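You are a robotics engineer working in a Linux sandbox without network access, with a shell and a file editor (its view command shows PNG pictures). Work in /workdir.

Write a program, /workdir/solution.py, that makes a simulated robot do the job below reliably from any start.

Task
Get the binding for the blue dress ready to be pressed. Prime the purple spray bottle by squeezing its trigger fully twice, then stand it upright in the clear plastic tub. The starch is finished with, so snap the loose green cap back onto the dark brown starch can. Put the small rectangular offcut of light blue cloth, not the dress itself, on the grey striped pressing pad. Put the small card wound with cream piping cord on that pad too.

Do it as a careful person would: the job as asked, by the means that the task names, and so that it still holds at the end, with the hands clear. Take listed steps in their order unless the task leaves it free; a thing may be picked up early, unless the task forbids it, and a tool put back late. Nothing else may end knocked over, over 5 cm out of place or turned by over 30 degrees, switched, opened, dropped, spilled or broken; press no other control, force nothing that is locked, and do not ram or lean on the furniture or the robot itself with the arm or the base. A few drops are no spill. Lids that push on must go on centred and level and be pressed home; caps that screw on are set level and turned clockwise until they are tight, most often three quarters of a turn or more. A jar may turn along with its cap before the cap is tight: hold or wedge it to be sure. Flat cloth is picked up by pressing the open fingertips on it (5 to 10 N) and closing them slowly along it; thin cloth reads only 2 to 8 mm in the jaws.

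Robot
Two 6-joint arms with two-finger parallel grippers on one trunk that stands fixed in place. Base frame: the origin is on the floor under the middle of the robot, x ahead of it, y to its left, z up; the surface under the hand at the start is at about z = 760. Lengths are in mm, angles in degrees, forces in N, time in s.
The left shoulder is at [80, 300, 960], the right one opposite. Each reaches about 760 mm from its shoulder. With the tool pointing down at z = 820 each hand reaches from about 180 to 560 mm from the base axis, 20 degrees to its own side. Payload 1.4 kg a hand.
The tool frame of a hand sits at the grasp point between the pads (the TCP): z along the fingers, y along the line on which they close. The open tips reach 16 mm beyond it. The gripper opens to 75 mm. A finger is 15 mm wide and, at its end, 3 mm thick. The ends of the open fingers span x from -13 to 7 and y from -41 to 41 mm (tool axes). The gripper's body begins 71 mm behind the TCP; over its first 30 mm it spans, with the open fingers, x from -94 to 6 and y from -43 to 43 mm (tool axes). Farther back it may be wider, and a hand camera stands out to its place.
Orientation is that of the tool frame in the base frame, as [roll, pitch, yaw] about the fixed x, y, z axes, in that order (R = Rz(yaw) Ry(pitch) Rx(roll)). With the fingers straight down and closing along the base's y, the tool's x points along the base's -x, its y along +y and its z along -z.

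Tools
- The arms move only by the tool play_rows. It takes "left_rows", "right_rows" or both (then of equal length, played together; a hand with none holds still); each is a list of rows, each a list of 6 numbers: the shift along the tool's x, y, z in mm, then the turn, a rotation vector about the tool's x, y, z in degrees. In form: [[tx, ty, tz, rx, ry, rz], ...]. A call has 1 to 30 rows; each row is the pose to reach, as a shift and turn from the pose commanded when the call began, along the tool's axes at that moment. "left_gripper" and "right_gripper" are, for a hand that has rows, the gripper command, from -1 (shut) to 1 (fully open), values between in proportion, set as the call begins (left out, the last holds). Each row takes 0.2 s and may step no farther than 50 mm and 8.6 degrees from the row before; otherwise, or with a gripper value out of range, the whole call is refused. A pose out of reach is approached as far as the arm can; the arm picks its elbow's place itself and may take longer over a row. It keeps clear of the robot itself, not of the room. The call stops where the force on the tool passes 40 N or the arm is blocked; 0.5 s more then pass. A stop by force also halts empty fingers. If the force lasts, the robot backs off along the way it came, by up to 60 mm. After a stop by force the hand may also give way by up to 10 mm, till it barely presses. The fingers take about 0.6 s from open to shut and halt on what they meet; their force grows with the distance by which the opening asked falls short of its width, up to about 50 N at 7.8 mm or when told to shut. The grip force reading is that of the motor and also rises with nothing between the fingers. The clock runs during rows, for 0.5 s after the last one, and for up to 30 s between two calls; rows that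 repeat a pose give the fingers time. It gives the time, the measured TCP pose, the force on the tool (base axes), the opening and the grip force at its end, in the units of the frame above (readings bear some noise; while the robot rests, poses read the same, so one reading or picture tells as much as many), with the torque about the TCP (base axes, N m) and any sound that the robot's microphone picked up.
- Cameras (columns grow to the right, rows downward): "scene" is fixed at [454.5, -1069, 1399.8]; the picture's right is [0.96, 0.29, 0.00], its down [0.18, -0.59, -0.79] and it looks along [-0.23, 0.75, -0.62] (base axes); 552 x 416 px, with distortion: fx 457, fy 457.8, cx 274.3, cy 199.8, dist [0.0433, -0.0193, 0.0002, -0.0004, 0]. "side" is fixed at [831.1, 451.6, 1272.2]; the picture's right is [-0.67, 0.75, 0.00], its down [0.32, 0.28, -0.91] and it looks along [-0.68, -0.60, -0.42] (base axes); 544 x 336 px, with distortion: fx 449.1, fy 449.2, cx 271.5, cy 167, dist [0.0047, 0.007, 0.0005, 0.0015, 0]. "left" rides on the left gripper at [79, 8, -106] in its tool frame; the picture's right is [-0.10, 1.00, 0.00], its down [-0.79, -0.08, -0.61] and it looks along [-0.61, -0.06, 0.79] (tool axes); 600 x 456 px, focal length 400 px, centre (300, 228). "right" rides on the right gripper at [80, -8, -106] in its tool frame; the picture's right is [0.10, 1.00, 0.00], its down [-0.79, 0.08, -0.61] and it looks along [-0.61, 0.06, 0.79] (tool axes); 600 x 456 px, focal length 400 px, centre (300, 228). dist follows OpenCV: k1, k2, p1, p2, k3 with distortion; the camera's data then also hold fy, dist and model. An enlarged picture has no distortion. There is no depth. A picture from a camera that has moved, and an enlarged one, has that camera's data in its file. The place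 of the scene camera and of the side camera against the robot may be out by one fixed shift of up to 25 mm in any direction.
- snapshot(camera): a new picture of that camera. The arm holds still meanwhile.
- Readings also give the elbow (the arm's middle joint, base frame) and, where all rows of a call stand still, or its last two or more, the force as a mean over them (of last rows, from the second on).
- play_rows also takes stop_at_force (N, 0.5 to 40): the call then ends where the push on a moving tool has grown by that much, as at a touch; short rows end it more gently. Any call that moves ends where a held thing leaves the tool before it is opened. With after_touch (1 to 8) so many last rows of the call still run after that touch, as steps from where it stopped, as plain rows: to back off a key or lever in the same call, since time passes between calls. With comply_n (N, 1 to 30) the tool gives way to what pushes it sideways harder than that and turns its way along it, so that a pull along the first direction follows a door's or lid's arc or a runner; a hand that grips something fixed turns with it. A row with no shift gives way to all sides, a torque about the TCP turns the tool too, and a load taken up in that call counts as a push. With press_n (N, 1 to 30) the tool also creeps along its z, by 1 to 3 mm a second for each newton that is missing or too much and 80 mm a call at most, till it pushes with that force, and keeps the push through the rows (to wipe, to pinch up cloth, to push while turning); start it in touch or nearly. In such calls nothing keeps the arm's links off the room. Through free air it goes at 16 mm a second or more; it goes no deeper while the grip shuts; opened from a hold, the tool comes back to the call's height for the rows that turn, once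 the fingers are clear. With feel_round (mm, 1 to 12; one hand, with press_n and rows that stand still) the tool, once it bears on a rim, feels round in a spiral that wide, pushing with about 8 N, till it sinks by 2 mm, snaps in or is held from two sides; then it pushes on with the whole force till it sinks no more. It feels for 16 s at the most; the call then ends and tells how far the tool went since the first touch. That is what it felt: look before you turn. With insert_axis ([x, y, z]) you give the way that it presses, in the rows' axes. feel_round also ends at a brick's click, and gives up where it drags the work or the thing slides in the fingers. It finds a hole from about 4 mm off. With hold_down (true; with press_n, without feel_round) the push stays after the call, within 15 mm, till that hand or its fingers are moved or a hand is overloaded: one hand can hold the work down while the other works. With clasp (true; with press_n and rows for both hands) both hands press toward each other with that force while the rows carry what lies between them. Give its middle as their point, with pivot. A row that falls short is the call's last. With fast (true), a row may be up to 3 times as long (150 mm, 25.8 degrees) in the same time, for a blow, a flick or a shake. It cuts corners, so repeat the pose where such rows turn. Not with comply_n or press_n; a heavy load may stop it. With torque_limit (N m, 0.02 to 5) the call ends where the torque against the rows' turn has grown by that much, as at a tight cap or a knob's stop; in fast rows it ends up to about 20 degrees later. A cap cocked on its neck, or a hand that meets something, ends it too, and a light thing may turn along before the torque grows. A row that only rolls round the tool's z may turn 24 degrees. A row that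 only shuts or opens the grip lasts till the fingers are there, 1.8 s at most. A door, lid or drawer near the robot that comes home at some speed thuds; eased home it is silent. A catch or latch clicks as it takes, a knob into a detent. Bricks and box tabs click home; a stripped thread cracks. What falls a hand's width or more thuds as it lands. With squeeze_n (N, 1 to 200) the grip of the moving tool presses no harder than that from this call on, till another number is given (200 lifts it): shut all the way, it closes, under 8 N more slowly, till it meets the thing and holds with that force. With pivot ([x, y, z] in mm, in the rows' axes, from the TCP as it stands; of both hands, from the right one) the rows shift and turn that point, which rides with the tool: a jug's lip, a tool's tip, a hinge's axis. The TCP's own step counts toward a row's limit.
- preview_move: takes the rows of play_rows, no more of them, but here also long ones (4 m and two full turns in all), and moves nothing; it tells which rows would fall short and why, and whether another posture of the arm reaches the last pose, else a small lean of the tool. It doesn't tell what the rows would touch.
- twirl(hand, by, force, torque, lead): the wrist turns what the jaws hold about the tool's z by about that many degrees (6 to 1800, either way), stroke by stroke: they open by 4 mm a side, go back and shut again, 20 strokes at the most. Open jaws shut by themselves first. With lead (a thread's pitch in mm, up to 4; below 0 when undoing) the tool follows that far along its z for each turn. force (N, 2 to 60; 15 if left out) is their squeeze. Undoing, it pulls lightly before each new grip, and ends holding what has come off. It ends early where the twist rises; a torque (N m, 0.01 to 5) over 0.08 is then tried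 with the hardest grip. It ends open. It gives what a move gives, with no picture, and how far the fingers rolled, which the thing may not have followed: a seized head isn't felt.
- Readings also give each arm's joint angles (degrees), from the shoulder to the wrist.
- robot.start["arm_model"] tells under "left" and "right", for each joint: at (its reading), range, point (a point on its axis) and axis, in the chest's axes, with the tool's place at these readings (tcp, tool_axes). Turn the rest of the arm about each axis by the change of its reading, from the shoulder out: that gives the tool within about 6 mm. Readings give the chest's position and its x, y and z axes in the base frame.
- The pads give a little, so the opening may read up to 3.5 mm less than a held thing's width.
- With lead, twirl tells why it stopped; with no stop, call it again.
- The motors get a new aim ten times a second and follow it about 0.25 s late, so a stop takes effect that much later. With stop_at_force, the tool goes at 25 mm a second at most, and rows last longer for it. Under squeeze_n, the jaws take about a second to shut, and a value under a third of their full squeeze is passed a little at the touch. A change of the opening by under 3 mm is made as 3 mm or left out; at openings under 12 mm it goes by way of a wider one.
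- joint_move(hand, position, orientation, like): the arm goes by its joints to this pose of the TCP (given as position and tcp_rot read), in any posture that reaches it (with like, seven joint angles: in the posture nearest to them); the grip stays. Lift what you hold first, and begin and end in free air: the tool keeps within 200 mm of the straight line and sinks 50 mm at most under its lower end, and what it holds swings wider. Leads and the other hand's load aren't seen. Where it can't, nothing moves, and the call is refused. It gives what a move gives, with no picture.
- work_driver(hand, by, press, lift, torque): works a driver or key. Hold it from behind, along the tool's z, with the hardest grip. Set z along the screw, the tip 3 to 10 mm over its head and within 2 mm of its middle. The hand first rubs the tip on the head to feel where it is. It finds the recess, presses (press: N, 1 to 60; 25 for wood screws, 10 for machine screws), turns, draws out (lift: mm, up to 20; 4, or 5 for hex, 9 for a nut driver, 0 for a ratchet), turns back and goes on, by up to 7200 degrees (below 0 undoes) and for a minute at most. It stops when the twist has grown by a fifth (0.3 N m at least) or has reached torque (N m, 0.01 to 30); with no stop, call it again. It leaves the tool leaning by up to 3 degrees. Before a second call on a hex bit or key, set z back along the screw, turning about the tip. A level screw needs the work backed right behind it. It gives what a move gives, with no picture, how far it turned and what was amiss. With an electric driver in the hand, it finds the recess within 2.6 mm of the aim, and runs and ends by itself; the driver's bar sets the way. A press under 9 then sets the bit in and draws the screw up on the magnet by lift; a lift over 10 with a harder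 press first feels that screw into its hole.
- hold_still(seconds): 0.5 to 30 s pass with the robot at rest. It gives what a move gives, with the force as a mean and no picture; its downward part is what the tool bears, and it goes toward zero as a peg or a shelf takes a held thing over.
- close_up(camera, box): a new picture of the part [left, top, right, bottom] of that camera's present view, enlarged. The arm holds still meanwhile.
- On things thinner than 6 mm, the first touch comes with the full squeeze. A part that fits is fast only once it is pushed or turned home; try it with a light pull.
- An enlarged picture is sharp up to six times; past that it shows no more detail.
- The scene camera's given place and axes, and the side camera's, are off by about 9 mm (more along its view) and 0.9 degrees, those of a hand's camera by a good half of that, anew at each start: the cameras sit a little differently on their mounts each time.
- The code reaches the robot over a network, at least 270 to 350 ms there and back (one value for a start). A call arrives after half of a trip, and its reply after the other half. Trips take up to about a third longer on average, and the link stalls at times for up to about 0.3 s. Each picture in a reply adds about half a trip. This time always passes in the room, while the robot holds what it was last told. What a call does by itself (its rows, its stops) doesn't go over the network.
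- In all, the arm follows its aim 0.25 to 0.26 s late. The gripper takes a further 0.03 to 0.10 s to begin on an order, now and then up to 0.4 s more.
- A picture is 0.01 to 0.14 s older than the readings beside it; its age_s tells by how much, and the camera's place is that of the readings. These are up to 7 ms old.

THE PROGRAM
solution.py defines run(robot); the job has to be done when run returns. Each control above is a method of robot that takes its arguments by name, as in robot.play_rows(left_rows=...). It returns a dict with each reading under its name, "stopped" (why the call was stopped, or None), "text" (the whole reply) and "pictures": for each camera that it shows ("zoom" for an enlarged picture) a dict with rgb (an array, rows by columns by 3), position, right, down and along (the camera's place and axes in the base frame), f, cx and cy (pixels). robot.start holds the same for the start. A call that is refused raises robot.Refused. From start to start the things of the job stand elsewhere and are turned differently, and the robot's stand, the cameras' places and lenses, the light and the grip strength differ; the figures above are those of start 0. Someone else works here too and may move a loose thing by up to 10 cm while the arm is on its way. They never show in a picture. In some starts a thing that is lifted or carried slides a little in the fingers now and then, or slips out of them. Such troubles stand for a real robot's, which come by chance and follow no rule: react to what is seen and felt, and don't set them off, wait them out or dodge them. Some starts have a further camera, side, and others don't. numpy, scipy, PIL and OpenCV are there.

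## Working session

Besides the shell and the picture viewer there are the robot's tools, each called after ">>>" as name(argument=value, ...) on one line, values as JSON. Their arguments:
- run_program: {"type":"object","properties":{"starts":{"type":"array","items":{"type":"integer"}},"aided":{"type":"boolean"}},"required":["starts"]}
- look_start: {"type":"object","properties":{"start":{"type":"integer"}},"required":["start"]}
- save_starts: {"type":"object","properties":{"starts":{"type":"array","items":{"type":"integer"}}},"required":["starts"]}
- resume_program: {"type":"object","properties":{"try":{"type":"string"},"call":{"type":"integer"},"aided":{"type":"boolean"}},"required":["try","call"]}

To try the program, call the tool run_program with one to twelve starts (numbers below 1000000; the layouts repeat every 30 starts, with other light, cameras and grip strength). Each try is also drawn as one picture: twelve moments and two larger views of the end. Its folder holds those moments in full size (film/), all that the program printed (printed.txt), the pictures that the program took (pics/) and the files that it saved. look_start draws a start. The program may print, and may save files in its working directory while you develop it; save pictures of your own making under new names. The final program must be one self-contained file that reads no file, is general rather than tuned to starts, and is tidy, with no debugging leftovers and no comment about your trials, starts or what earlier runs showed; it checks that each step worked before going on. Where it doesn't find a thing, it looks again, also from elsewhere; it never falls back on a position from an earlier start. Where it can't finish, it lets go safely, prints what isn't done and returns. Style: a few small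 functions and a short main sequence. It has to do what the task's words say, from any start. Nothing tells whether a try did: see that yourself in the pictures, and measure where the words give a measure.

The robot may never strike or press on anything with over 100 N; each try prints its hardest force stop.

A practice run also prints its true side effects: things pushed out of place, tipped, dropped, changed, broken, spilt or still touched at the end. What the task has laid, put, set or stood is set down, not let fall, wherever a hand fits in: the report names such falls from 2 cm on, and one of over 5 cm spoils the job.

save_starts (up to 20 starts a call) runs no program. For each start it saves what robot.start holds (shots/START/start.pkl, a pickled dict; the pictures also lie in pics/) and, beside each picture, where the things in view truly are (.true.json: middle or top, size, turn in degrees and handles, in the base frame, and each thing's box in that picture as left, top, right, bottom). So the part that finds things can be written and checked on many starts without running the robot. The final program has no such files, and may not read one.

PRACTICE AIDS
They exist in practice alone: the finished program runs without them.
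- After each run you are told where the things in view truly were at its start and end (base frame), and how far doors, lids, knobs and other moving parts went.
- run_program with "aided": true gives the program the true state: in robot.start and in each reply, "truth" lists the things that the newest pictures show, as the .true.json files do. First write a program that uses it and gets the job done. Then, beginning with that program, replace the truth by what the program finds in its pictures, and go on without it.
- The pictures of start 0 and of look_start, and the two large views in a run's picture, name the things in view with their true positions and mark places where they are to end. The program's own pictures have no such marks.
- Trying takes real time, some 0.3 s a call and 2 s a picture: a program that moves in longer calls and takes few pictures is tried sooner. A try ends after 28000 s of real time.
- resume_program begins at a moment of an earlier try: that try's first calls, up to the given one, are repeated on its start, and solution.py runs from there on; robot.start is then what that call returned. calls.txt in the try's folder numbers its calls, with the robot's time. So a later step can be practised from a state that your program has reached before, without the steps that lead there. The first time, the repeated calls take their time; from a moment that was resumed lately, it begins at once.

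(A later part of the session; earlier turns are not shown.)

```bash
cd /workdir/dev && cat src/75_find.py src/78_look.py
```

```text
# ---------------------------------------------------------------- finding the things

MAP_STEP = 4
MAP = np.stack(np.meshgrid(np.arange(-140., 840, MAP_STEP), np.arange(-820., 560, MAP_STEP), [TABLE]), -1)[:, :, 0]
# What gives a thing away: the size of a patch, and colours, each at a height and a distance from its axis.
SIGNS = {
    "bottle": ((20, 20), [("purple", 8, 0), ("purple", 70, 0), ("purple", 115, 0)]),
    "can": ((12, 12), [("green", 90, 26), ("brown", 72, 26), ("brown", 10, 26), ("white", 108, 0)]),
    "cap": ((40, 40), [("green", 4, 0), ("green", 30, 0)]),
    "card": ((64, 60), [("cream", 10, 0), ("cream", 22, 0)]),
    "pad": ((360, 290), [("pale", 20, 0)]),
    "tub": ((124, 84), [("pale", 4, 0), ("pale", 45, 0)]),
}
IN_SHADOW = {"card": 12}  # the height below which a thing is too dark to show its colour
MISTAKEN_TURNS = {"bottle": 180, "card": 90}
# The share of its outline that has to lie on edges for a thing to count as found, and as still in its place.
CONVINCING = {"bottle": 0.42, "can": 0.25, "cap": 0.45, "card": 0.45, "pad": 0.3, "tub": 0.5}
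STILL_THERE = {"bottle": 0.23, "can": 0.21, "cap": 0.3, "card": 0.3, "tub": 0.33}
# How far a fit may shift and turn a thing: on the table, as one nearby camera sees it there, and in the fingers.
STANDING = np.array([30, 30, 1.5, 0.2, 0.2, 20])
NEARBY = np.array([15, 15, 3, 0.7, 0.7, 15])
HELD = np.array([1, 1, 4, 1, 1, 2])
Fit = namedtuple("Fit", "pose share")


def inset(pad, points):
    """How far inside the pad's edges these points lie."""
    return (OUTLINES["pad"].high - np.abs(apply(inverse(pad), points)))[..., :2].min(-1)


def ground(things, point):
    """The height of what a thing rests on at this place."""
    if "tub" in things and (np.abs(apply(inverse(things["tub"]), point)) < OUTLINES["tub"].high - 10)[:2].all():
        return TABLE + TUB_FLOOR
    return TABLE + PAD_HEIGHT * ("pad" in things and inset(things["pad"], point) > 0)


def unhidden(view, others, z):
    """Where the view is not blocked by the robot or by those other things that reach above the height z."""
    blocked = ~view.free
    for name, pose in others.items():
        if apply(pose, OUTLINES[name].points)[:, 2].max() > TABLE + z + 18:
            blocked = blocked | view.silhouette(name, pose)
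    return ~grow(blocked, 2)


def evidence(views, others, colour, z, radius=0):
    """For each place on the table, how well the views agree (-1 to 1) that this colour shows z above it."""
    total, count = 0, 0.5
    for view in views:
        towards = (place(view.pose) - MAP) * (1, 1, 0)
        away = length(towards) + 1
        pixels = view.project(MAP + z * UP + radius * towards / away[..., None])
        seen = sample(unhidden(view, others, z), pixels) * (away < 2.2 * (view.pose[2, 3] - TABLE))
        total, count = total + seen * (2 * sample(view.mask(colour), pixels) - 1), count + seen
    return total / count


def stencil(size, yaw):
    """A filter for the map that answers to a rectangle of this size with nothing like it around."""
    span = np.arange(-(n := int(length(size) / 2 / MAP_STEP) + 8), n + 1) * MAP_STEP
    beyond = (np.abs(np.dstack(np.meshgrid(span, span)) @ turn("z", yaw)[:2, :2]) - np.divide(size, 2)).max(2)
    inside, around = beyond < 0, (beyond > 4) & (beyond < 22)
    return inside / inside.sum() - around / around.sum() * (0.7 if size[0] > 30 else 0)


def resemblance(name, pose, views):
    """How well the middles of a thing's parts show their colours."""
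    total = 0
    for part, view in itertools.product(SHAPES[name], views):
        pixels = view.project(apply(pose, (part.points + part.points.mean(0)) / 2))
        total += (sample(view.mask(part.colour), pixels) * sample(view.free, pixels)).mean()
    return total


def guesses(name, views, others):
    """The poses in which the thing most likely stands."""
    size, signs = SIGNS[name]
    agreed = sum(evidence(views, others, *sign) for sign in signs) / len(signs)
    yaws = range(0, 180 if size[0] != size[1] else 1, 6)
    scores = np.array([cv2.filter2D(agreed, -1, stencil(size, yaw), borderType=cv2.BORDER_CONSTANT) for yaw in yaws])
    if name == "tub" and "pad" in others:
        scores[:, inset(others["pad"], MAP) > 0] = -9
    for _ in range(3):
        k, row, column = np.unravel_index(scores.argmax(), scores.shape)
        pose = shift(*MAP[row, column, :2], ground(others, MAP[row, column])) @ turn("z", yaws[k])
        scores[:, length(MAP - MAP[row, column]) < 40] = -9
        if name == "bottle":
            pose = max((pose @ turn("z", yaw) for yaw in range(0, 360, 10)), key=lambda p: resemblance(name, p, views))
        yield pose
        if name in MISTAKEN_TURNS:
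            yield pose @ turn("z", MISTAKEN_TURNS[name])


def outline(view, name, pose, others):
    """For each part, its colour, the points of its outline that should show, and the outward directions there."""
    eye = place(view.pose)
    for part in SHAPES[name]:
        corners = apply(pose, part.points)
        if part.colour is None or apply(inverse(view.pose), corners)[:, 2].min() < 25:
            continue
        corners = corners[cv2.convexHull(np.float32(view.project(corners)), returnPoints=False)[:, 0]]
        sides = np.roll(corners, -1, 0) - corners
        seen = view.project(corners + sides) - view.project(corners)
        way = np.r_[0, np.cumsum(length(seen))]
        marks = np.interp(np.arange(0, way[-1] - 0.1, max(5, way[-1] / 120)), way, np.arange(len(way)))
        k = marks.astype(int)
        points = corners[k] + sides[k] * (marks - k)[:, None]
        outward = seen[k, ::-1] * (1, -1) / length(seen[k])[:, None]
        shows = (sample(view.free, view.project(points)[:, None] + outward[:, None] * [[-5], [0], [5]]) > 0.99).all(1)
        shows &= points[:, 2] > pose[2, 3] + IN_SHADOW.get(name, -math.inf)
        points, outward = points[shows], outward[shows]
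        beyond = points + 2.5 * outward @ view.pose[:3, :2].T
        shows = np.ones(len(points), bool)
        for thing, at in {**others, name: pose}.items():
            origin, ends = apply(inverse(at), eye), apply(inverse(at), beyond)
            if np.isfinite(OUTLINES[thing].entry(origin, ends)).any():
                for piece in set(SHAPES[thing]) - {part}:
                    shows &= piece.entry(origin, ends) > (1e9 if piece.colour == part.colour else 0.995)
        if shows.any():
            yield part.colour, points[shows], outward[shows]


def edge_offsets(view, colour, pixels, outward, search):
    """How far outward from each pixel the colour ends; not a number where no such edge is near."""
    steps = np.arange(-search - 3, search + 4)
    lines = pixels[:, None] + outward[:, None] * steps[:, None]
    mask, rgb, free = (sample(image, lines) for image in (view.mask(colour), view.rgb, view.free))
    drop = (mask[:, :-6] + mask[:, 1:-5] - mask[:, 5:-1] - mask[:, 6:]) / 2 * free[:, :-6] * free[:, 6:]
    slope = length(rgb[:, 2:] - rgb[:, :-2])
    k = (drop * np.sqrt(slope[:, 2:-2]) * (1 - 0.4 * np.abs(steps[3:-3]) / search)).argmax(1)
    rows = np.arange(len(k))
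    before, at, after = (slope[rows, k + j] for j in (1, 2, 3))
    fine = np.clip((after - before) / np.maximum(4 * at - 2 * before - 2 * after, 1), -0.7, 0.7)
    return np.where(drop[rows, k] > 0.35, k - search + fine, np.nan)


class Edges:
    """The edges that the views show near a thing's outline, search being the distance to look within."""

    def __init__(self, name, pose, views, others, search):
        self.found, self.count = [], 0
        for view in views:
            # The unit of distance in this picture: close by, the shapes' own errors show as more than a pixel.
            unit = math.hypot(0.8, 0.6 * view.focal / length(middle(name, pose) - place(view.pose)))
            for colour, points, outward in outline(view, name, pose, others):
                pixels = view.project(points)
                offsets = edge_offsets(view, colour, pixels, outward, round(search * unit))
                goals, seen = pixels + outward * offsets[:, None], np.isfinite(offsets)
                self.count += len(points)
                if seen.any():
                    self.found.append((view, apply(inverse(pose), points[seen]), outward[seen] / unit, goals[seen]))

    def misses(self, pose):
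        return np.concatenate([[], *(((view.project(apply(pose, points)) - goals) * outward).sum(1)
                                     for view, points, outward, goals in self.found)])


def fit(name, pose, views, others, freedoms=STANDING, searches=(20, 12, 6, 4)):
    """Draw a thing's outline onto the edges in the views. Gives its pose and the share of the outline that agrees."""
    start, pivot, change = pose, shift(*middle(name, pose)), np.zeros(6)
    spin = np.r_[0, 0, 0, pose[:3, 2]] * (name in ROUND)

    def posed(change):
        row = change * freedoms
        return pivot @ from_row(row - spin * (spin @ row)) @ inverse(pivot) @ start

    for search in searches:
        edges = Edges(name, pose, views, others, search)
        for tolerance in (search, search / 2, search / 4):
            miss = edges.misses(posed(change))
            slopes = np.array([edges.misses(posed(change + 1e-3 * step)) - miss for step in np.eye(6)]) / 1e-3
            weighted = slopes / (1 + (miss / tolerance) ** 2) / max(10, len(miss) / 20)
            change -= np.linalg.solve(weighted @ slopes.T + np.eye(6), weighted @ miss + change)
        pose = posed(change)
    return Fit(pose, (np.abs(edges.misses(pose)) < 2.5).sum() / (edges.count + 20))


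def best(fits):
    """The fit that agrees best; of two that are nearly as good, the earlier one."""
    return max(enumerate(fits), key=lambda item: item[1].share * 0.96 ** item[0])[1]


def search(name, views, others, last=None):
    """The thing's pose, or None if the views do not show it. last is where it was before."""
    def fit_level(start):
        pose, share = fit(name, start, views, others)
        return Fit(shift(z=start[2, 3] - pose[2, 3]) @ upright(pose), share)

    pose, share = best(map(fit_level, [*([] if last is None else [last]), *guesses(name, views, others)]))
    if last is not None and name != "bottle":
        twist = to_row(inverse(pose) @ last)[5]
        pose = pose @ turn("z", twist if name in ROUND else twist - wrap(twist, 180))
    return pose if share > CONVINCING[name] else None


def search_offcut(views, others):
    """Points that cover the offcut: the light blue patch that is small and seen all round. None if there is none."""
    on_pad = inset(others["pad"], MAP) > 0
    tall = {name: pose for name, pose in others.items() if OUTLINES[name].high[2] > 100}
    blue = np.where(on_pad, *(evidence(views, tall, "blue", z) for z in (PAD_HEIGHT + 2, 2)))
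    count, labels = cv2.connectedComponents(np.uint8(grow(grow(blue > 0.2, -1), 1)))
    patches = [labels == k for k in range(1, count) if 2500 < (labels == k).sum() * MAP_STEP ** 2 < 24000]
    patches = [patch for patch in patches if (blue[grow(patch, 3) & ~grow(patch, 1)] < -0.2).mean() > 0.8]
    return (MAP + on_pad[..., None] * PAD_HEIGHT * UP)[max(patches, key=np.sum)] if patches else None


# ---------------------------------------------------------------- looking

def view_of(room, arm, target, distance, wrist=None, unlike=()):
    """Move the arm's camera over the target; a list with the view from there, empty if there is no such place."""
    joints = outlook(room, arm, target, distance, wrist, [place(view.pose) for view in unlike])
    if joints is None:
        return []
    if arm.opening > 5 and room.clearance(arm, arm.joints, 0) > 15:
        arm.set_grip(0, 10)
    try:
        room.park(room.other(arm))
        room.travel(arm, joints)
    except Trouble:
        return []
    return [View(room, arm)]


def spot(room, name, views):
    """Search the views for a thing and note where it is; False if they do not show it."""
    if name == "offcut":
        found = search_offcut(views, room.poses)
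        room.offcut = room.offcut if found is None else found
    else:
        found = search(name, views, room.besides(name), room.poses.get(name))
        room.poses.update({} if found is None else {name: found})
    return found is not None


def whereabouts(room, name):
    return room.offcut.mean(0) if name == "offcut" else middle(name, room.poses[name])


def look_closer(room, target, distance, views, count):
    """Views of the target unlike those that there are, by the nearest free hand that can get one."""
    new = []
    for arm in sorted((arm for arm in room.arms if not arm.load), key=lambda arm: length(target - arm.base)):
        while len(new) < count and (view := view_of(room, arm, target, distance, unlike=[*views, *new])):
            new += view
    return new


def locate(room, name, around=None):
    """Look for a thing where it was last, then in wider and wider circles. Gives the views."""
    around = whereabouts(room, name) if around is None else around
    floor, views = room.floor, []
    room.floor = max(floor, TABLE + (OUTLINES[name].high[2] if name in OUTLINES else 0))
    try:
        for radius, angle in [(0, 0), (0, 0), *itertools.product((150, 300), (90, 270, 0, 180))]:
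            target = around + apply(turn("z", heading(around) + angle), (radius, 0, 0))
            views += look_closer(room, target, 330 if name in ROUND else 420, views, 1 if radius else 2)
            if views and spot(room, name, views):
                return views
    finally:
        room.floor = floor
    raise Trouble(f"the {name} was not found")


def middle_of_work(views):
    """Roughly where the purple bottle stands, or straight ahead if no view shows it."""
    found = [view.on_level(np.argwhere(grow((view.mask("purple") > 0.5) & view.free, -4))[:, ::-1], TABLE + 60)
             for view in views]
    found = np.vstack(found)
    found = found[length(found[:, :2]) < 700]
    return turn("z", np.clip(heading(np.median(found, axis=0)), -40, 10) if len(found) > 50 else 0)


def near_edge(pad):
    """A frame just inside the pad's near edge, which lies along that of the table; its x points across the pad."""
    ends = [pad @ turn("z", yaw) @ shift(30 - OUTLINES["pad"].high[0]) for yaw in (0, 180)]
    return min(ends, key=lambda end: length(place(end)[:2]))


def survey(room):
    """Look the table over with both hands, learn the arms' errors from that, and find every thing."""
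    views = [View(room, arm, room.robot.start["pictures"][arm.name]) for arm in room.arms]
    tours = ([(25, -20, -50), (15, 20, 50), (-15, 20, -40), (-25, 0, 0), (-5, -20, 40), (5, 0, 0)],
             [(10, 20, 50), (0, -20, -50), (-30, -20, 40), (-42, 0, 0), (-20, 20, -40), (-10, 0, 0)])
    for arm, tour in zip(room.arms, tours):
        for angle, *wrist in tour:
            target = apply(middle_of_work(views) @ turn("z", angle), (470, 0, TABLE))
            views += view_of(room, arm, target, 400, wrist)
        arm.cast = balance([view for view in views if view.arm is arm])
    for view in views:
        view.masks.clear()
    calibrate(room.arms, views)
    for name in (*SIGNS, "offcut"):
        if not spot(room, name, views):
            locate(room, name, apply(middle_of_work(views), (470, 0, TABLE)))
    room.floor, room.desk = TABLE, near_edge(room.poses["pad"])


def glance(room, arm, name, views=None):
    """The thing's pose as this hand now sees it, errors of the arm included; None if it is no longer there."""
    known, views = room.poses[name], views or [View(room, arm)]
    pose, share = best(fit(name, known, views, room.besides(name), NEARBY, searches)
                       for searches in ((7, 5, 4), (18, 12, 7, 4)))
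    before, after, twist = middle(name, known), middle(name, pose), to_row(pose @ inverse(known))[5]
    if share < STILL_THERE[name] or length(after - before) > 16 or abs(twist) > 12:
        return None
    room.poses[name] = shift(*after[:2]) @ turn("z", twist) @ shift(*-before[:2]) @ known
    return pose
```

```bash
cd /workdir/dev && cat src/80_handle.py src/90_bottle.py src/92_cap.py
```

```text
# ---------------------------------------------------------------- taking, carrying and setting down

STANDOFF = 65.0
LEAST_STRAIN = 7.4
# The tool's pose in the thing's frame, the opening to come in with, the thing's width there, the squeeze, a cost.
Grasp = namedtuple("Grasp", "tool opening width squeeze cost")


def backed_off(tool, by=STANDOFF):
    return tool @ shift(z=-by)


def strain(room, arm, tool, opening, ignore, lift=0.0):
    """The cost of reaching in to this pose: low where the joints and the hand have room, else infinite."""
    path = arm.reach_all([backed_off(tool), backed_off(tool, STANDOFF / 2), tool, shift(z=lift) @ tool])
    if path is None:
        return math.inf
    gap = min(room.clearance(arm, joints, opening, (*ignore, "table"), parked=True) for joints in path)
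    spare = min(freedom(joints) for joints in path)
    return math.inf if gap < 5 else 150 / min(gap, 30) + 60 / min(spare, 25)


def plan_move(room, name, grasps, goals, lift, onto=()):
    """The arm, the grasp and the goal with which the thing is moved most easily. Goals are (pose, cost)."""
    start = room.poses[name]
    options = [(grasp.cost + strain(room, arm, start @ grasp.tool, grasp.opening, [name], lift), arm, grasp)
               for arm in room.arms for grasp in grasps]
    least, plan = math.inf, None
    for cost, arm, grasp in sorted(options, key=lambda option: option[0]):
        for goal, extra in goals:
            if cost + extra + LEAST_STRAIN < least and (joints := arm.reach(goal @ grasp.tool)) is not None:
                total = (cost + extra + (np.abs(joints - arm.reach(start @ grasp.tool)).max() / 80) ** 2
                         + strain(room, arm, goal @ grasp.tool, grasp.opening, [name, *onto], lift))
                if total < least and (not lift or carrying_route(
                        room, arm, name, inverse(grasp.tool), start, shift(z=lift) @ goal, 60)):
                    least, plan = total, (arm, grasp, goal)
    if plan is None:
        raise Blocked(f"no hand can move the {name} from where it is")
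    return plan


def reach_for(room, name, planner):
    """Bring an open hand round the thing, looking on the way whether it is still there. Gives the plan."""
    for _ in range(4):
        arm, grasp, goal = planner()
        room.park(room.other(arm))
        room.travel(arm, arm.reach(backed_off(room.poses[name] @ grasp.tool)))
        arm.set_grip(grasp.opening)
        if (seen := glance(room, arm, name)) is not None:
            tool = seen @ grasp.tool
            arm.slide(backed_off(tool, 45))
            if arm.slide(tool, 35) and (seen := glance(room, arm, name)) is not None:
                arm.settle(seen @ grasp.tool)
                miss = apply(inverse(seen @ grasp.tool), place(arm.tool))
                return arm, grasp._replace(tool=grasp.tool @ shift(miss[0], 0, miss[2])), goal
            arm.slide(backed_off(tool))
        locate(room, name)
    raise Trouble(f"the hand did not get round the {name}")


def let_go(room, arm, opening=FULL_OPENING):
    """Open the fingers and draw the hand back."""
    if arm.lift:
        arm.press(0)
    if arm.load in SHAPES:
        room.poses[arm.load] = upright(arm.tool @ arm.hold)
    arm.load = None
    arm.set_grip(opening)
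    for by in (STANDOFF, STANDOFF / 2):
        if arm.reach(backed_off(arm.tool, by), spare=0) is not None:
            return arm.slide(backed_off(arm.tool, by), 60)


def pick_up(room, name, planner):
    """Close a hand on the thing. Gives the plan."""
    arm, grasp, goal = reach_for(room, name, planner)
    if abs(arm.set_grip(0, grasp.squeeze) - grasp.width) > 6:
        let_go(room, arm, grasp.opening)
        raise Trouble(f"the fingers missed the {name}")
    arm.load, arm.grasp, arm.hold, arm.held_at = name, grasp, inverse(grasp.tool), arm.opening
    arm.origin = room.poses[name]
    arm.lift, arm.bearing = WEIGHTS[name], apply(arm.hold, (0, 0, OUTLINES[name].high[2] / 3))
    return arm, grasp, goal


def check_hold(room, arm, view=None):
    """Make sure that the load is still in the fingers and, given a view, see how far it has slid in them."""
    name = arm.load
    if arm.opening < arm.held_at / 2:
        pose = upright(arm.tool @ arm.hold)
        room.poses[name] = shift(z=ground(room.poses, place(pose)) - pose[2, 3]) @ pose
        arm.load, arm.lift = None, 0.0
        raise Trouble(f"the {name} slipped out of the fingers")
    if view and name != "card":
        taken = arm.tool @ inverse(arm.grasp.tool)
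        pose, share = best(fit(name, shift(z=-sunk) @ taken, [view], {}, HELD, (8, 5, 3)) for sunk in range(0, 31, 6))
        if share > 0.27:
            arm.hold = inverse(arm.tool) @ pose
    room.poses[name] = arm.tool @ arm.hold


def carrying_route(room, arm, name, hold, start, goal, tries):
    """A low and clear path in joint angles that takes a held thing from start to goal, or None."""
    twist = to_row(inverse(start) @ goal)[3:]

    def stop(share, twist, offset):
        pose = start @ from_row(np.r_[0, 0, 0, share * twist])
        pose[:3, 3] += share * (place(goal) - place(start)) + offset
        return pose

    def gap(pose, joints):
        return min(*(room.gap_to_things(moved(shift(z=-sunk) @ pose, SKINS[name]), [name]) for sunk in (0, SAG_ROOM[name])),
                   room.clearance(arm, joints, OUTLINES[name].high[1] * 2, [name, "table"], parked=True))

    def way(daring):
        far_round = length(twist) > 110 and room.random.uniform() < 0.5
        around = twist * (1 - 360 / length(twist)) if far_round else twist
        aside = room.random.normal(0, 150 * daring, (3, 3)).clip(-120, 120) * (1, 1, 0) * (room.random.uniform() < 0.6)
        tops = [stop(share, around, offset) for share, offset in zip((0, 0.5, 1), aside * [[0.3], [1], [0.3]])]
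        for top, share in zip(tops, (room.random.uniform(), 1, room.random.uniform())):
            top[2, 3] = max(top[2, 3], start[2, 3] + 18 + share * 200 * daring)
        stops = [start, shift(z=18) @ start, *tops, goal]
        return [pose for a, b in zip(stops, stops[1:]) for pose in between(a, b)]

    ends = [(pose, arm.reach(pose @ inverse(hold), spare=0)) for pose in (start, goal)]
    if any(joints is None for _, joints in ends):
        return None
    ends = [(place(pose), gap(pose, joints) - 2) for pose, joints in ends]
    for daring in np.linspace(0, 1, tries):
        poses = way(daring)
        path = arm.reach_all([pose @ inverse(hold) for pose in poses], spare=1)
        needs = [min(16 - 11 * daring, *(least + 0.1 * length(place(pose) - end) for end, least in ends)) for pose in poses]
        if path and all(gap(poses[k], path[k]) >= needs[k] for k in room.random.permutation(len(path))):
            return path
    return None


def carry(room, arm, goal):
    """Take the load to this pose and see how it sits in the fingers there."""
    room.park(room.other(arm))
    path = carrying_route(room, arm, arm.load, arm.hold, arm.tool @ arm.hold, goal, 600)
    if path is None:
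        raise Trouble(f"there is no clear way for the {arm.load}")
    arrived = arm.follow(path, 90)
    check_hold(room, arm, View(room, arm))
    if not arrived:
        raise Trouble(f"the arm was stopped while it carried the {arm.load}")


def hover(room, arm, target, goal, offset):
    """Carry the load to that offset from its goal on the target, following the target if it was moved. Gives the goal."""
    for _ in range(3):
        on_target = inverse(room.poses[target]) @ goal
        carry(room, arm, shift(*offset) @ goal)
        if glance(room, arm, target) is None:
            locate(room, target)
            room.park(room.other(arm))
        before, goal = goal, room.poses[target] @ on_target
        if length(place(goal) - place(before)) < 20:
            return goal
    raise Trouble(f"the {target} does not stay in its place")


def set_down(room, arm, goal, opening):
    """Lower the load from straight above until it stands in this pose, and let go."""
    above = shift(z=max(8.0, (arm.tool @ arm.hold)[2, 3] - goal[2, 3])) @ goal @ inverse(arm.hold)
    arm.slide(above, 40)
    arm.settle(above, 2, place(arm.hold))
    check_hold(room, arm, View(room, arm))
    arm.slide(shift(z=-4) @ goal @ inverse(arm.hold), 40)
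    check_hold(room, arm)
    if apply(arm.tool @ arm.hold, OUTLINES[arm.load].points)[:, 2].min() > goal[2, 3] + 12:
        arm.slide(above, 40)
        raise Trouble(f"the {arm.load} came down on something else")
    let_go(room, arm, opening)


def free_places(room, name, around, distances):
    """Upright poses for the thing on bare table at these distances from a place, none of them nearer the table's edge."""
    for distance, angle in itertools.product(distances, range(0, 360, 30)):
        x, y, _ = around + apply(turn("z", angle), (distance, 0, 0))
        pose = shift(x, y, TABLE) @ turn("z", heading(room.poses[name][:, 0]))
        if apply(inverse(room.desk), place(pose))[0] > 0 and room.gap_to_things(moved(pose, SKINS[name]), [name]) > 12:
            yield pose


def plan_nudge(room, name, grasps):
    """The arm, the shut fingers' pose and the goal for a push that makes room for a grasp."""
    start = room.poses[name]

    def cost(goal):
        if min(room.gap_to_things(moved(pose, SKINS[name]), [name]) for pose in between(start, goal)) < 4:
            return math.inf
        strains = [grasp.cost + strain(room, arm, goal @ grasp.tool, grasp.opening, [name], 40)
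                   for arm in room.arms for grasp in grasps[::5]]
        return -sum(strain ** -2.0 for strain in strains)

    for goal in sorted(free_places(room, name, place(start), (50, 80)), key=cost)[:8]:
        behind = shift(*place(start)) @ turn("z", heading(place(goal) - place(start)))
        back = apply(inverse(behind) @ start, SKINS[name][:, :3])[:, 0].min()
        pushes = [Grasp(inverse(start) @ behind @ shift(back - 13, 0, 21) @ pointing(yaw, tilt, roll), 0, 0, 0, 0)
                  for yaw in range(0, 360, 30) for tilt in (-20, 0, 20, 40) for roll in (-20, 0, 20)]
        pushes = [push for push in pushes if SHAPES[name][0].gap(moved(push.tool, hand_spheres(0))) > 3]
        try:
            arm, push, _ = plan_move(room, name, pushes, [(goal, 0)], 0)
            return arm, push, shift(*12 * behind[:3, 0]) @ goal
        except Blocked:
            continue
    raise Blocked(f"no hand can move the {name} from where it is")


def fetch(room, name, grasps, goals, lift, onto):
    """Pick up a low thing, first pushing it into the open if no hand fits round it. goals gives them when called."""
    def planner():
        return plan_move(room, name, grasps, goals(), lift, [onto])

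    try:
        return pick_up(room, name, planner)
    except Blocked:
        arm, push, goal = reach_for(room, name, lambda: plan_nudge(room, name, grasps))
        arm.slide(goal @ push.tool, 40)
        arm.slide(between(goal, room.poses[name], 10)[0] @ push.tool, 40)
        let_go(room, arm, 0)
        room.poses[name] = goal
        locate(room, name)
        return pick_up(room, name, planner)


# ---------------------------------------------------------------- the spray bottle

TRIGGER_TRAVEL = 13.0
HEAD_GRASPS = [Grasp(shift(0, 0, 181) @ pointing(yaw, tilt), 55, 24, 40, (tilt / 35) ** 2)
               for yaw in (0, 180) for tilt in range(-60, 71, 10)]
# One finger on the trigger and one behind the collar, their straight edges just below the head's tail.
TRIGGER_GRASPS = [Grasp(shift(-15.5, 0, height) @ pointing(yaw, tilt) @ shift(-7), 74, 52, 30, cost)
                  for yaw in (90, -90) for tilt, height, cost in [(-75, 152.5, 0), (-65, 151.5, 0.5), (-57, 150, 2)]]


def plan_squeeze(room, pose):
    """The arm and the grasp for the trigger of a bottle in this pose, and their cost."""
    plans = [(arm, grasp, grasp.cost + strain(room, arm, pose @ grasp.tool, grasp.opening, ["bottle"]))
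             for arm in room.arms for grasp in TRIGGER_GRASPS]
    return min(plans, key=lambda plan: plan[2])


def turn_bottle(room):
    """Set the bottle down nearby, turned so that a hand gets at its trigger."""
    here, tub = place(room.poses["bottle"]), place(room.poses["tub"])
    goals = []
    for share, yaw in itertools.product((0, 0.15, 0.3), range(0, 360, 15)):
        pose = shift(*(here + share * (tub - here))[:2], TABLE) @ turn("z", yaw)
        if share == 0 or room.gap_to_things(spheres(place(pose) + 25 * UP, 32), ["bottle"]) > 25:
            goals.append((pose, plan_squeeze(room, pose)[2] + 10 * share))
    arm, grasp, goal = pick_up(room, "bottle", lambda: plan_move(room, "bottle", HEAD_GRASPS, goals, 20))
    carry(room, arm, shift(z=18) @ goal)
    set_down(room, arm, goal, grasp.opening)
    if glance(room, arm, "bottle") is None:
        locate(room, "bottle")


def prime_bottle(room):
    def planner():
        if plan_squeeze(room, room.poses["bottle"])[2] > 16:
            turn_bottle(room)
        plan = plan_squeeze(room, room.poses["bottle"])
        if math.isinf(plan[2]):
            raise Trouble("no hand gets at the trigger")
        return plan

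    arm, grasp, _ = reach_for(room, "bottle", planner)
    while room.squeezes < 2:
        arm.listen()
        room.squeezes += (full := abs(arm.set_grip(0, grasp.squeeze) - grasp.width) < 1.5 or "click" in arm.listen())
        arm.set_grip(grasp.opening, 20)
        room.poses["bottle"] = room.poses["bottle"] @ shift(-TRIGGER_TRAVEL / 2)
        if (seen := glance(room, arm, "bottle")) is None or not full:
            break
        arm.settle(seen @ grasp.tool)
    let_go(room, arm)
    if room.squeezes < 2:
        raise Trouble("the trigger did not go all the way")


def stow_bottle(room):
    def planner():
        goals = [(room.poses["tub"] @ shift(z=TUB_FLOOR) @ turn("z", yaw), abs(wrap(yaw, 180)) / 20)
                 for yaw in range(0, 360, 15)]
        return plan_move(room, "bottle", HEAD_GRASPS, goals, 90)

    locate(room, "tub")
    arm, grasp, goal = pick_up(room, "bottle", planner)
    set_down(room, arm, hover(room, arm, "tub", goal, 84 * UP), grasp.opening)


# ---------------------------------------------------------------- the cap

CAP_GRASPS = [Grasp(shift(z=22) @ pointing(yaw, tilt) @ shift(3), 66, 42, 25, abs(tilt - 15) / 10)
              for yaw in range(0, 360, 15) for tilt in (-10, 5, 15, 25)]


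def centre_cap(room, arm, seat, aside):
    """Bring the held cap from beside the can to just over its rim, by what the hand sees. Gives its seat."""
    views = []
    for offset in (aside, aside * (0.5, 0.5, 1), 42 * UP, 14 * UP):
        arm.slide(shift(*offset) @ seat @ inverse(arm.hold), 40)
        views.append(View(room, arm))
        check_hold(room, arm, views[-1])
        views[-1].hide("cap", room.poses["cap"])
        can = glance(room, arm, "can", views)
        if can is not None:
            seat = shift(*apply(can, CAP_SEAT * UP)) @ turn("z", heading(seat[:, 0]))
    arm.settle(shift(z=12) @ seat @ inverse(arm.hold), 0.8, place(arm.hold))
    return seat


def press_cap(arm, seat):
    """Set the cap on the rim and press harder and harder; True once it snaps on."""
    arm.listen()
    arm.slide(seat @ inverse(arm.hold), 15)
    for force in (3, 6, 10, 14, 18, 22, 26):
        miss = place(arm.tool @ arm.hold) - place(seat)
        if length(miss[:2]) > 6 or not -16 < miss[2] < 8:
            break
        arm.press(force, arm.reach(shift(z=miss[2] - 1) @ seat @ inverse(arm.hold), spare=-1))
        if "snap" in arm.listen():
            return True
    return False


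def cap_can(room):
    def seats():
        return [(room.poses["can"] @ shift(z=CAP_SEAT) @ turn("z", yaw), 0) for yaw in range(0, 360, 15)]

    arm, grasp, seat = fetch(room, "cap", CAP_GRASPS, seats, 45, "can")
    away = turn("z", heading((seat @ grasp.tool)[:, 0]) + 180)
    asides = [apply(away, (by, 0, 45)) for by in (50, 35, 20, 0)]
    aside = min(asides, key=lambda offset: math.isinf(strain(room, arm, shift(*offset) @ seat @ grasp.tool, 45, [])))
    seat = hover(room, arm, "can", seat, aside)
    for _ in range(2):
        seat = centre_cap(room, arm, seat, aside)
        if press_cap(arm, seat):
            room.snapped = True
            return let_go(room, arm, grasp.opening)
        arm.press(0)
        arm.slide(shift(z=45) @ seat @ inverse(arm.hold), 40)
    raise Trouble("the cap did not snap on")
```

```bash
cd /workdir/dev && cat src/94_pad.py src/99_main.py; python mk.py x_dbg.py; cat lt.sh lg.sh
```

```text
# ---------------------------------------------------------------- the offcut and the card

PINCH = 34.0
# Across the cord, not across the card's edges.
CARD_GRASPS = [Grasp(shift(along, 0, 21) @ pointing(yaw + skew, tilt) @ shift(3), FULL_OPENING,
                     60 + abs(skew) / 5, 12, abs(tilt) / 20 + abs(along) / 9 + abs(skew) / 4)
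               for yaw in (0, 180) for skew in (-12, 0, 12) for along in (-14, 0, 14) for tilt in range(-30, 51, 10)]


def pad_spots(room, margin):
    """Places on the pad that are at least that far from its edges."""
    x, y, z = OUTLINES["pad"].high - (margin, margin, 0)
    return apply(room.poses["pad"], box(np.linspace(-x, x, 7), np.linspace(-y, y, 5), [z]))


def touching(room, arm, point, yaw):
    """The easiest pose of the tool with the lowest edge of its fingertips at this point, and its cost."""
    ignore = ["pad"] if inset(room.poses["pad"], point) > 20 else []
    poses = {tilt: shift(*point) @ pointing(yaw, tilt) @ shift(-7, 0, -FINGERTIP) for tilt in range(5, 66, 10)}
    return min(((pose, strain(room, arm, pose, PINCH, ignore) + abs(tilt - 25) / 8) for tilt, pose in poses.items()),
               key=lambda option: option[1])


def plan_pinch(room):
    """The arm and its poses for pinching the offcut at its near end, lifting it clear and trailing it onto the pad."""
    cloth, centre, lane = room.offcut, room.offcut.mean(0), near_edge(room.poses["pad"])
    along = np.linalg.svd((cloth - centre) * (1, 1, 0), full_matrices=False)[2][0]
    along *= math.copysign(1, along @ lane[:3, 0])
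    end = centre + along * (((cloth - centre) @ along).min() + 22)
    over, goal = apply(lane, [(275, 10, PAD_HEIGHT + 150), (120, 10, PAD_HEIGHT + 3)])
    options = []
    for point, swing in itertools.product(cloth[::5], range(-80, 81, 20)):
        pads = apply(shift(*point) @ turn("z", heading(along) + swing), box((-12, 12), np.linspace(-25, 25, 3), [0]))
        cost = length(point - end) / 3 + abs(swing) / 12 + 4 * (cdist(pads, cloth).min(1) - 3).clip(0).mean()
        options += [(cost, arm, point, swing) for arm in room.arms]
    least, plan = 150, None
    for cost, arm, point, swing in sorted(options, key=lambda option: option[0]):
        poses = []
        for stop, way in ((point, along), (np.r_[point[:2], over[2]], along), (over, lane[:, 0]), (goal, lane[:, 0])):
            if cost < least:
                pose, effort = touching(room, arm, stop, heading(way) + swing)
                poses, cost = [*poses, pose], cost + effort - LEAST_STRAIN
        if cost < least:
            least, plan = cost, (arm, *poses)
    if plan is None:
        raise Trouble("no hand gets at the offcut")
    return plan


def offcut_in_place(room, arm):
    """Whether this hand sees the offcut where it was."""
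    blue = evidence([View(room, arm)], room.poses, "blue", np.median(room.offcut[:, 2]) - TABLE + 2)
    away = cdist(MAP[blue != 0][:, :2], room.offcut[:, :2]).min(1)
    agree = (blue[blue != 0] > 0) == (away < 3)
    return (away < 3).sum() > 60 and agree[away < 30].mean() > 0.8


def pinch_offcut(room, arm, pinch):
    """Press the open fingertips on the offcut and close them along it."""
    room.park(room.other(arm))
    room.travel(arm, arm.reach(backed_off(pinch)))
    arm.set_grip(PINCH)
    if not offcut_in_place(room, arm):
        raise Trouble("the offcut is not where it was")
    arm.slide(shift(z=12) @ pinch, 60)
    arm.slide(shift(z=-7) @ pinch, 40)
    arm.bearing = np.array([7, 0, FINGERTIP])
    arm.press(8)
    arm.set_grip(0, 7)
    arm.load, arm.held_at = "offcut", arm.set_grip(0, 40)
    arm.press(0)


def lay_offcut(room):
    arm, pinch, *way = plan_pinch(room)
    pinch_offcut(room, arm, pinch)
    for pose in way:
        if not arm.slide(pose, 60) or arm.opening < 0.6:
            raise Trouble("the offcut did not stay in the fingers")
    let_go(room, arm, PINCH + 15)
    room.offcut = room.offcut + place(way[-1]) - place(pinch)


def lay_card(room):
    def cost(point):
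        free = min(length(room.offcut - point).min(), inset(room.poses["pad"], point) - 10)
        return max(0, 70 - free) / 4 + length(point - place(room.poses["card"])) / 100

    def goals():
        return [(shift(*point) @ turn("z", heading(room.poses["card"][:, 0]) + yaw), cost(point) + abs(yaw) / 60)
                for point in sorted(pad_spots(room, 70), key=cost)[:12] for yaw in range(-90, 91, 30)]

    arm, grasp, goal = fetch(room, "card", CARD_GRASPS, goals, 30, "pad")
    carry(room, arm, shift(z=16) @ goal)
    set_down(room, arm, goal, grasp.opening)


# ---------------------------------------------------------------- the job

def primed(room):
    return room.squeezes >= 2


def stowed(room):
    return ground(room.poses, place(room.poses["bottle"])) == TABLE + TUB_FLOOR


def capped(room):
    return room.snapped and room.poses["cap"][2, 3] > TABLE + CAP_SEAT - 15


def offcut_on_pad(room):
    return (inset(room.poses["pad"], room.offcut) > 0).mean() > 0.97


def card_on_pad(room):
    return inset(room.poses["pad"], place(room.poses["card"])) > 40


# Each step: what it is for, how it is done, how it is checked, and the things to look at for that.
STEPS = [("priming the spray bottle", prime_bottle, primed, ["bottle"]),
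         ("standing the spray bottle in the tub", stow_bottle, stowed, ["bottle", "tub"]),
         ("capping the starch can", cap_can, capped, ["cap"]),
         ("putting the offcut on the pad", lay_offcut, offcut_on_pad, ["offcut", "pad"]),
         ("putting the card of cord on the pad", lay_card, card_on_pad, ["card", "pad"])]


def put_back(room, arm):
    """Set the load down where it came from, or on bare table near there."""
    for goal in [arm.origin, *itertools.islice(free_places(room, arm.load, place(arm.origin), (50, 100)), 6)]:
        with contextlib.suppress(Trouble):
            if arm.load:
                carry(room, arm, shift(z=16) @ goal)
                set_down(room, arm, goal, arm.grasp.opening)


def free_hands(room):
    for arm in room.arms:
        with contextlib.suppress(Trouble, room.robot.Refused):
            if arm.load in SHAPES:
                put_back(room, arm)
            if arm.load or room.clearance(arm, arm.joints) < 15:
                let_go(room, arm, min(FULL_OPENING, arm.opening + 25) if arm.load else arm.opening)


def look_again(room, names):
    views = locate(room, names[0])
    for name in names[1:]:
        if not spot(room, name, views):
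            locate(room, name)


def achieve(room, step, done, names):
    """Try a step until the pictures show that it has worked; False if it never does."""
    for attempt in range(5):
        try:
            if attempt:
                look_again(room, names)
            if not done(room):
                step(room)
                look_again(room, names)
            if done(room):
                return True
        except (Trouble, room.robot.Refused) as trouble:
            print(f"Trouble: {trouble}.")
            free_hands(room)
    return False


def run(robot):
    room = Room(robot)
    try:
        survey(room)
        undone = [title for title, *step in STEPS if not achieve(room, *step)]
    except (Trouble, robot.Refused) as trouble:
        print(f"Trouble: {trouble}.")
        undone = [title for title, *_ in STEPS]
    for arm in room.arms:
        room.park(arm)
    print(f"Not done: {'; '.join(undone)}." if undone else "All done.")
for d in /workdir/runs/$1_start*; do echo "== ${d##*start} $(tail -1 $d/printed.txt)"; grep -E 'TROUBLE|False|stop |reach|leant|thud|Error|line [0-9]' $d/log.txt | cut -c1-130 | head -${2:-12}; done
r=$1; shift; for s in "$@"; do echo "== $s"; grep -vE '^\s+(File|~|\^|[a-z])|^Traceback|v13 spot.*True|joints allow' /workdir/runs/${r}_start$s/log.txt | cut -c1-150; done
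```

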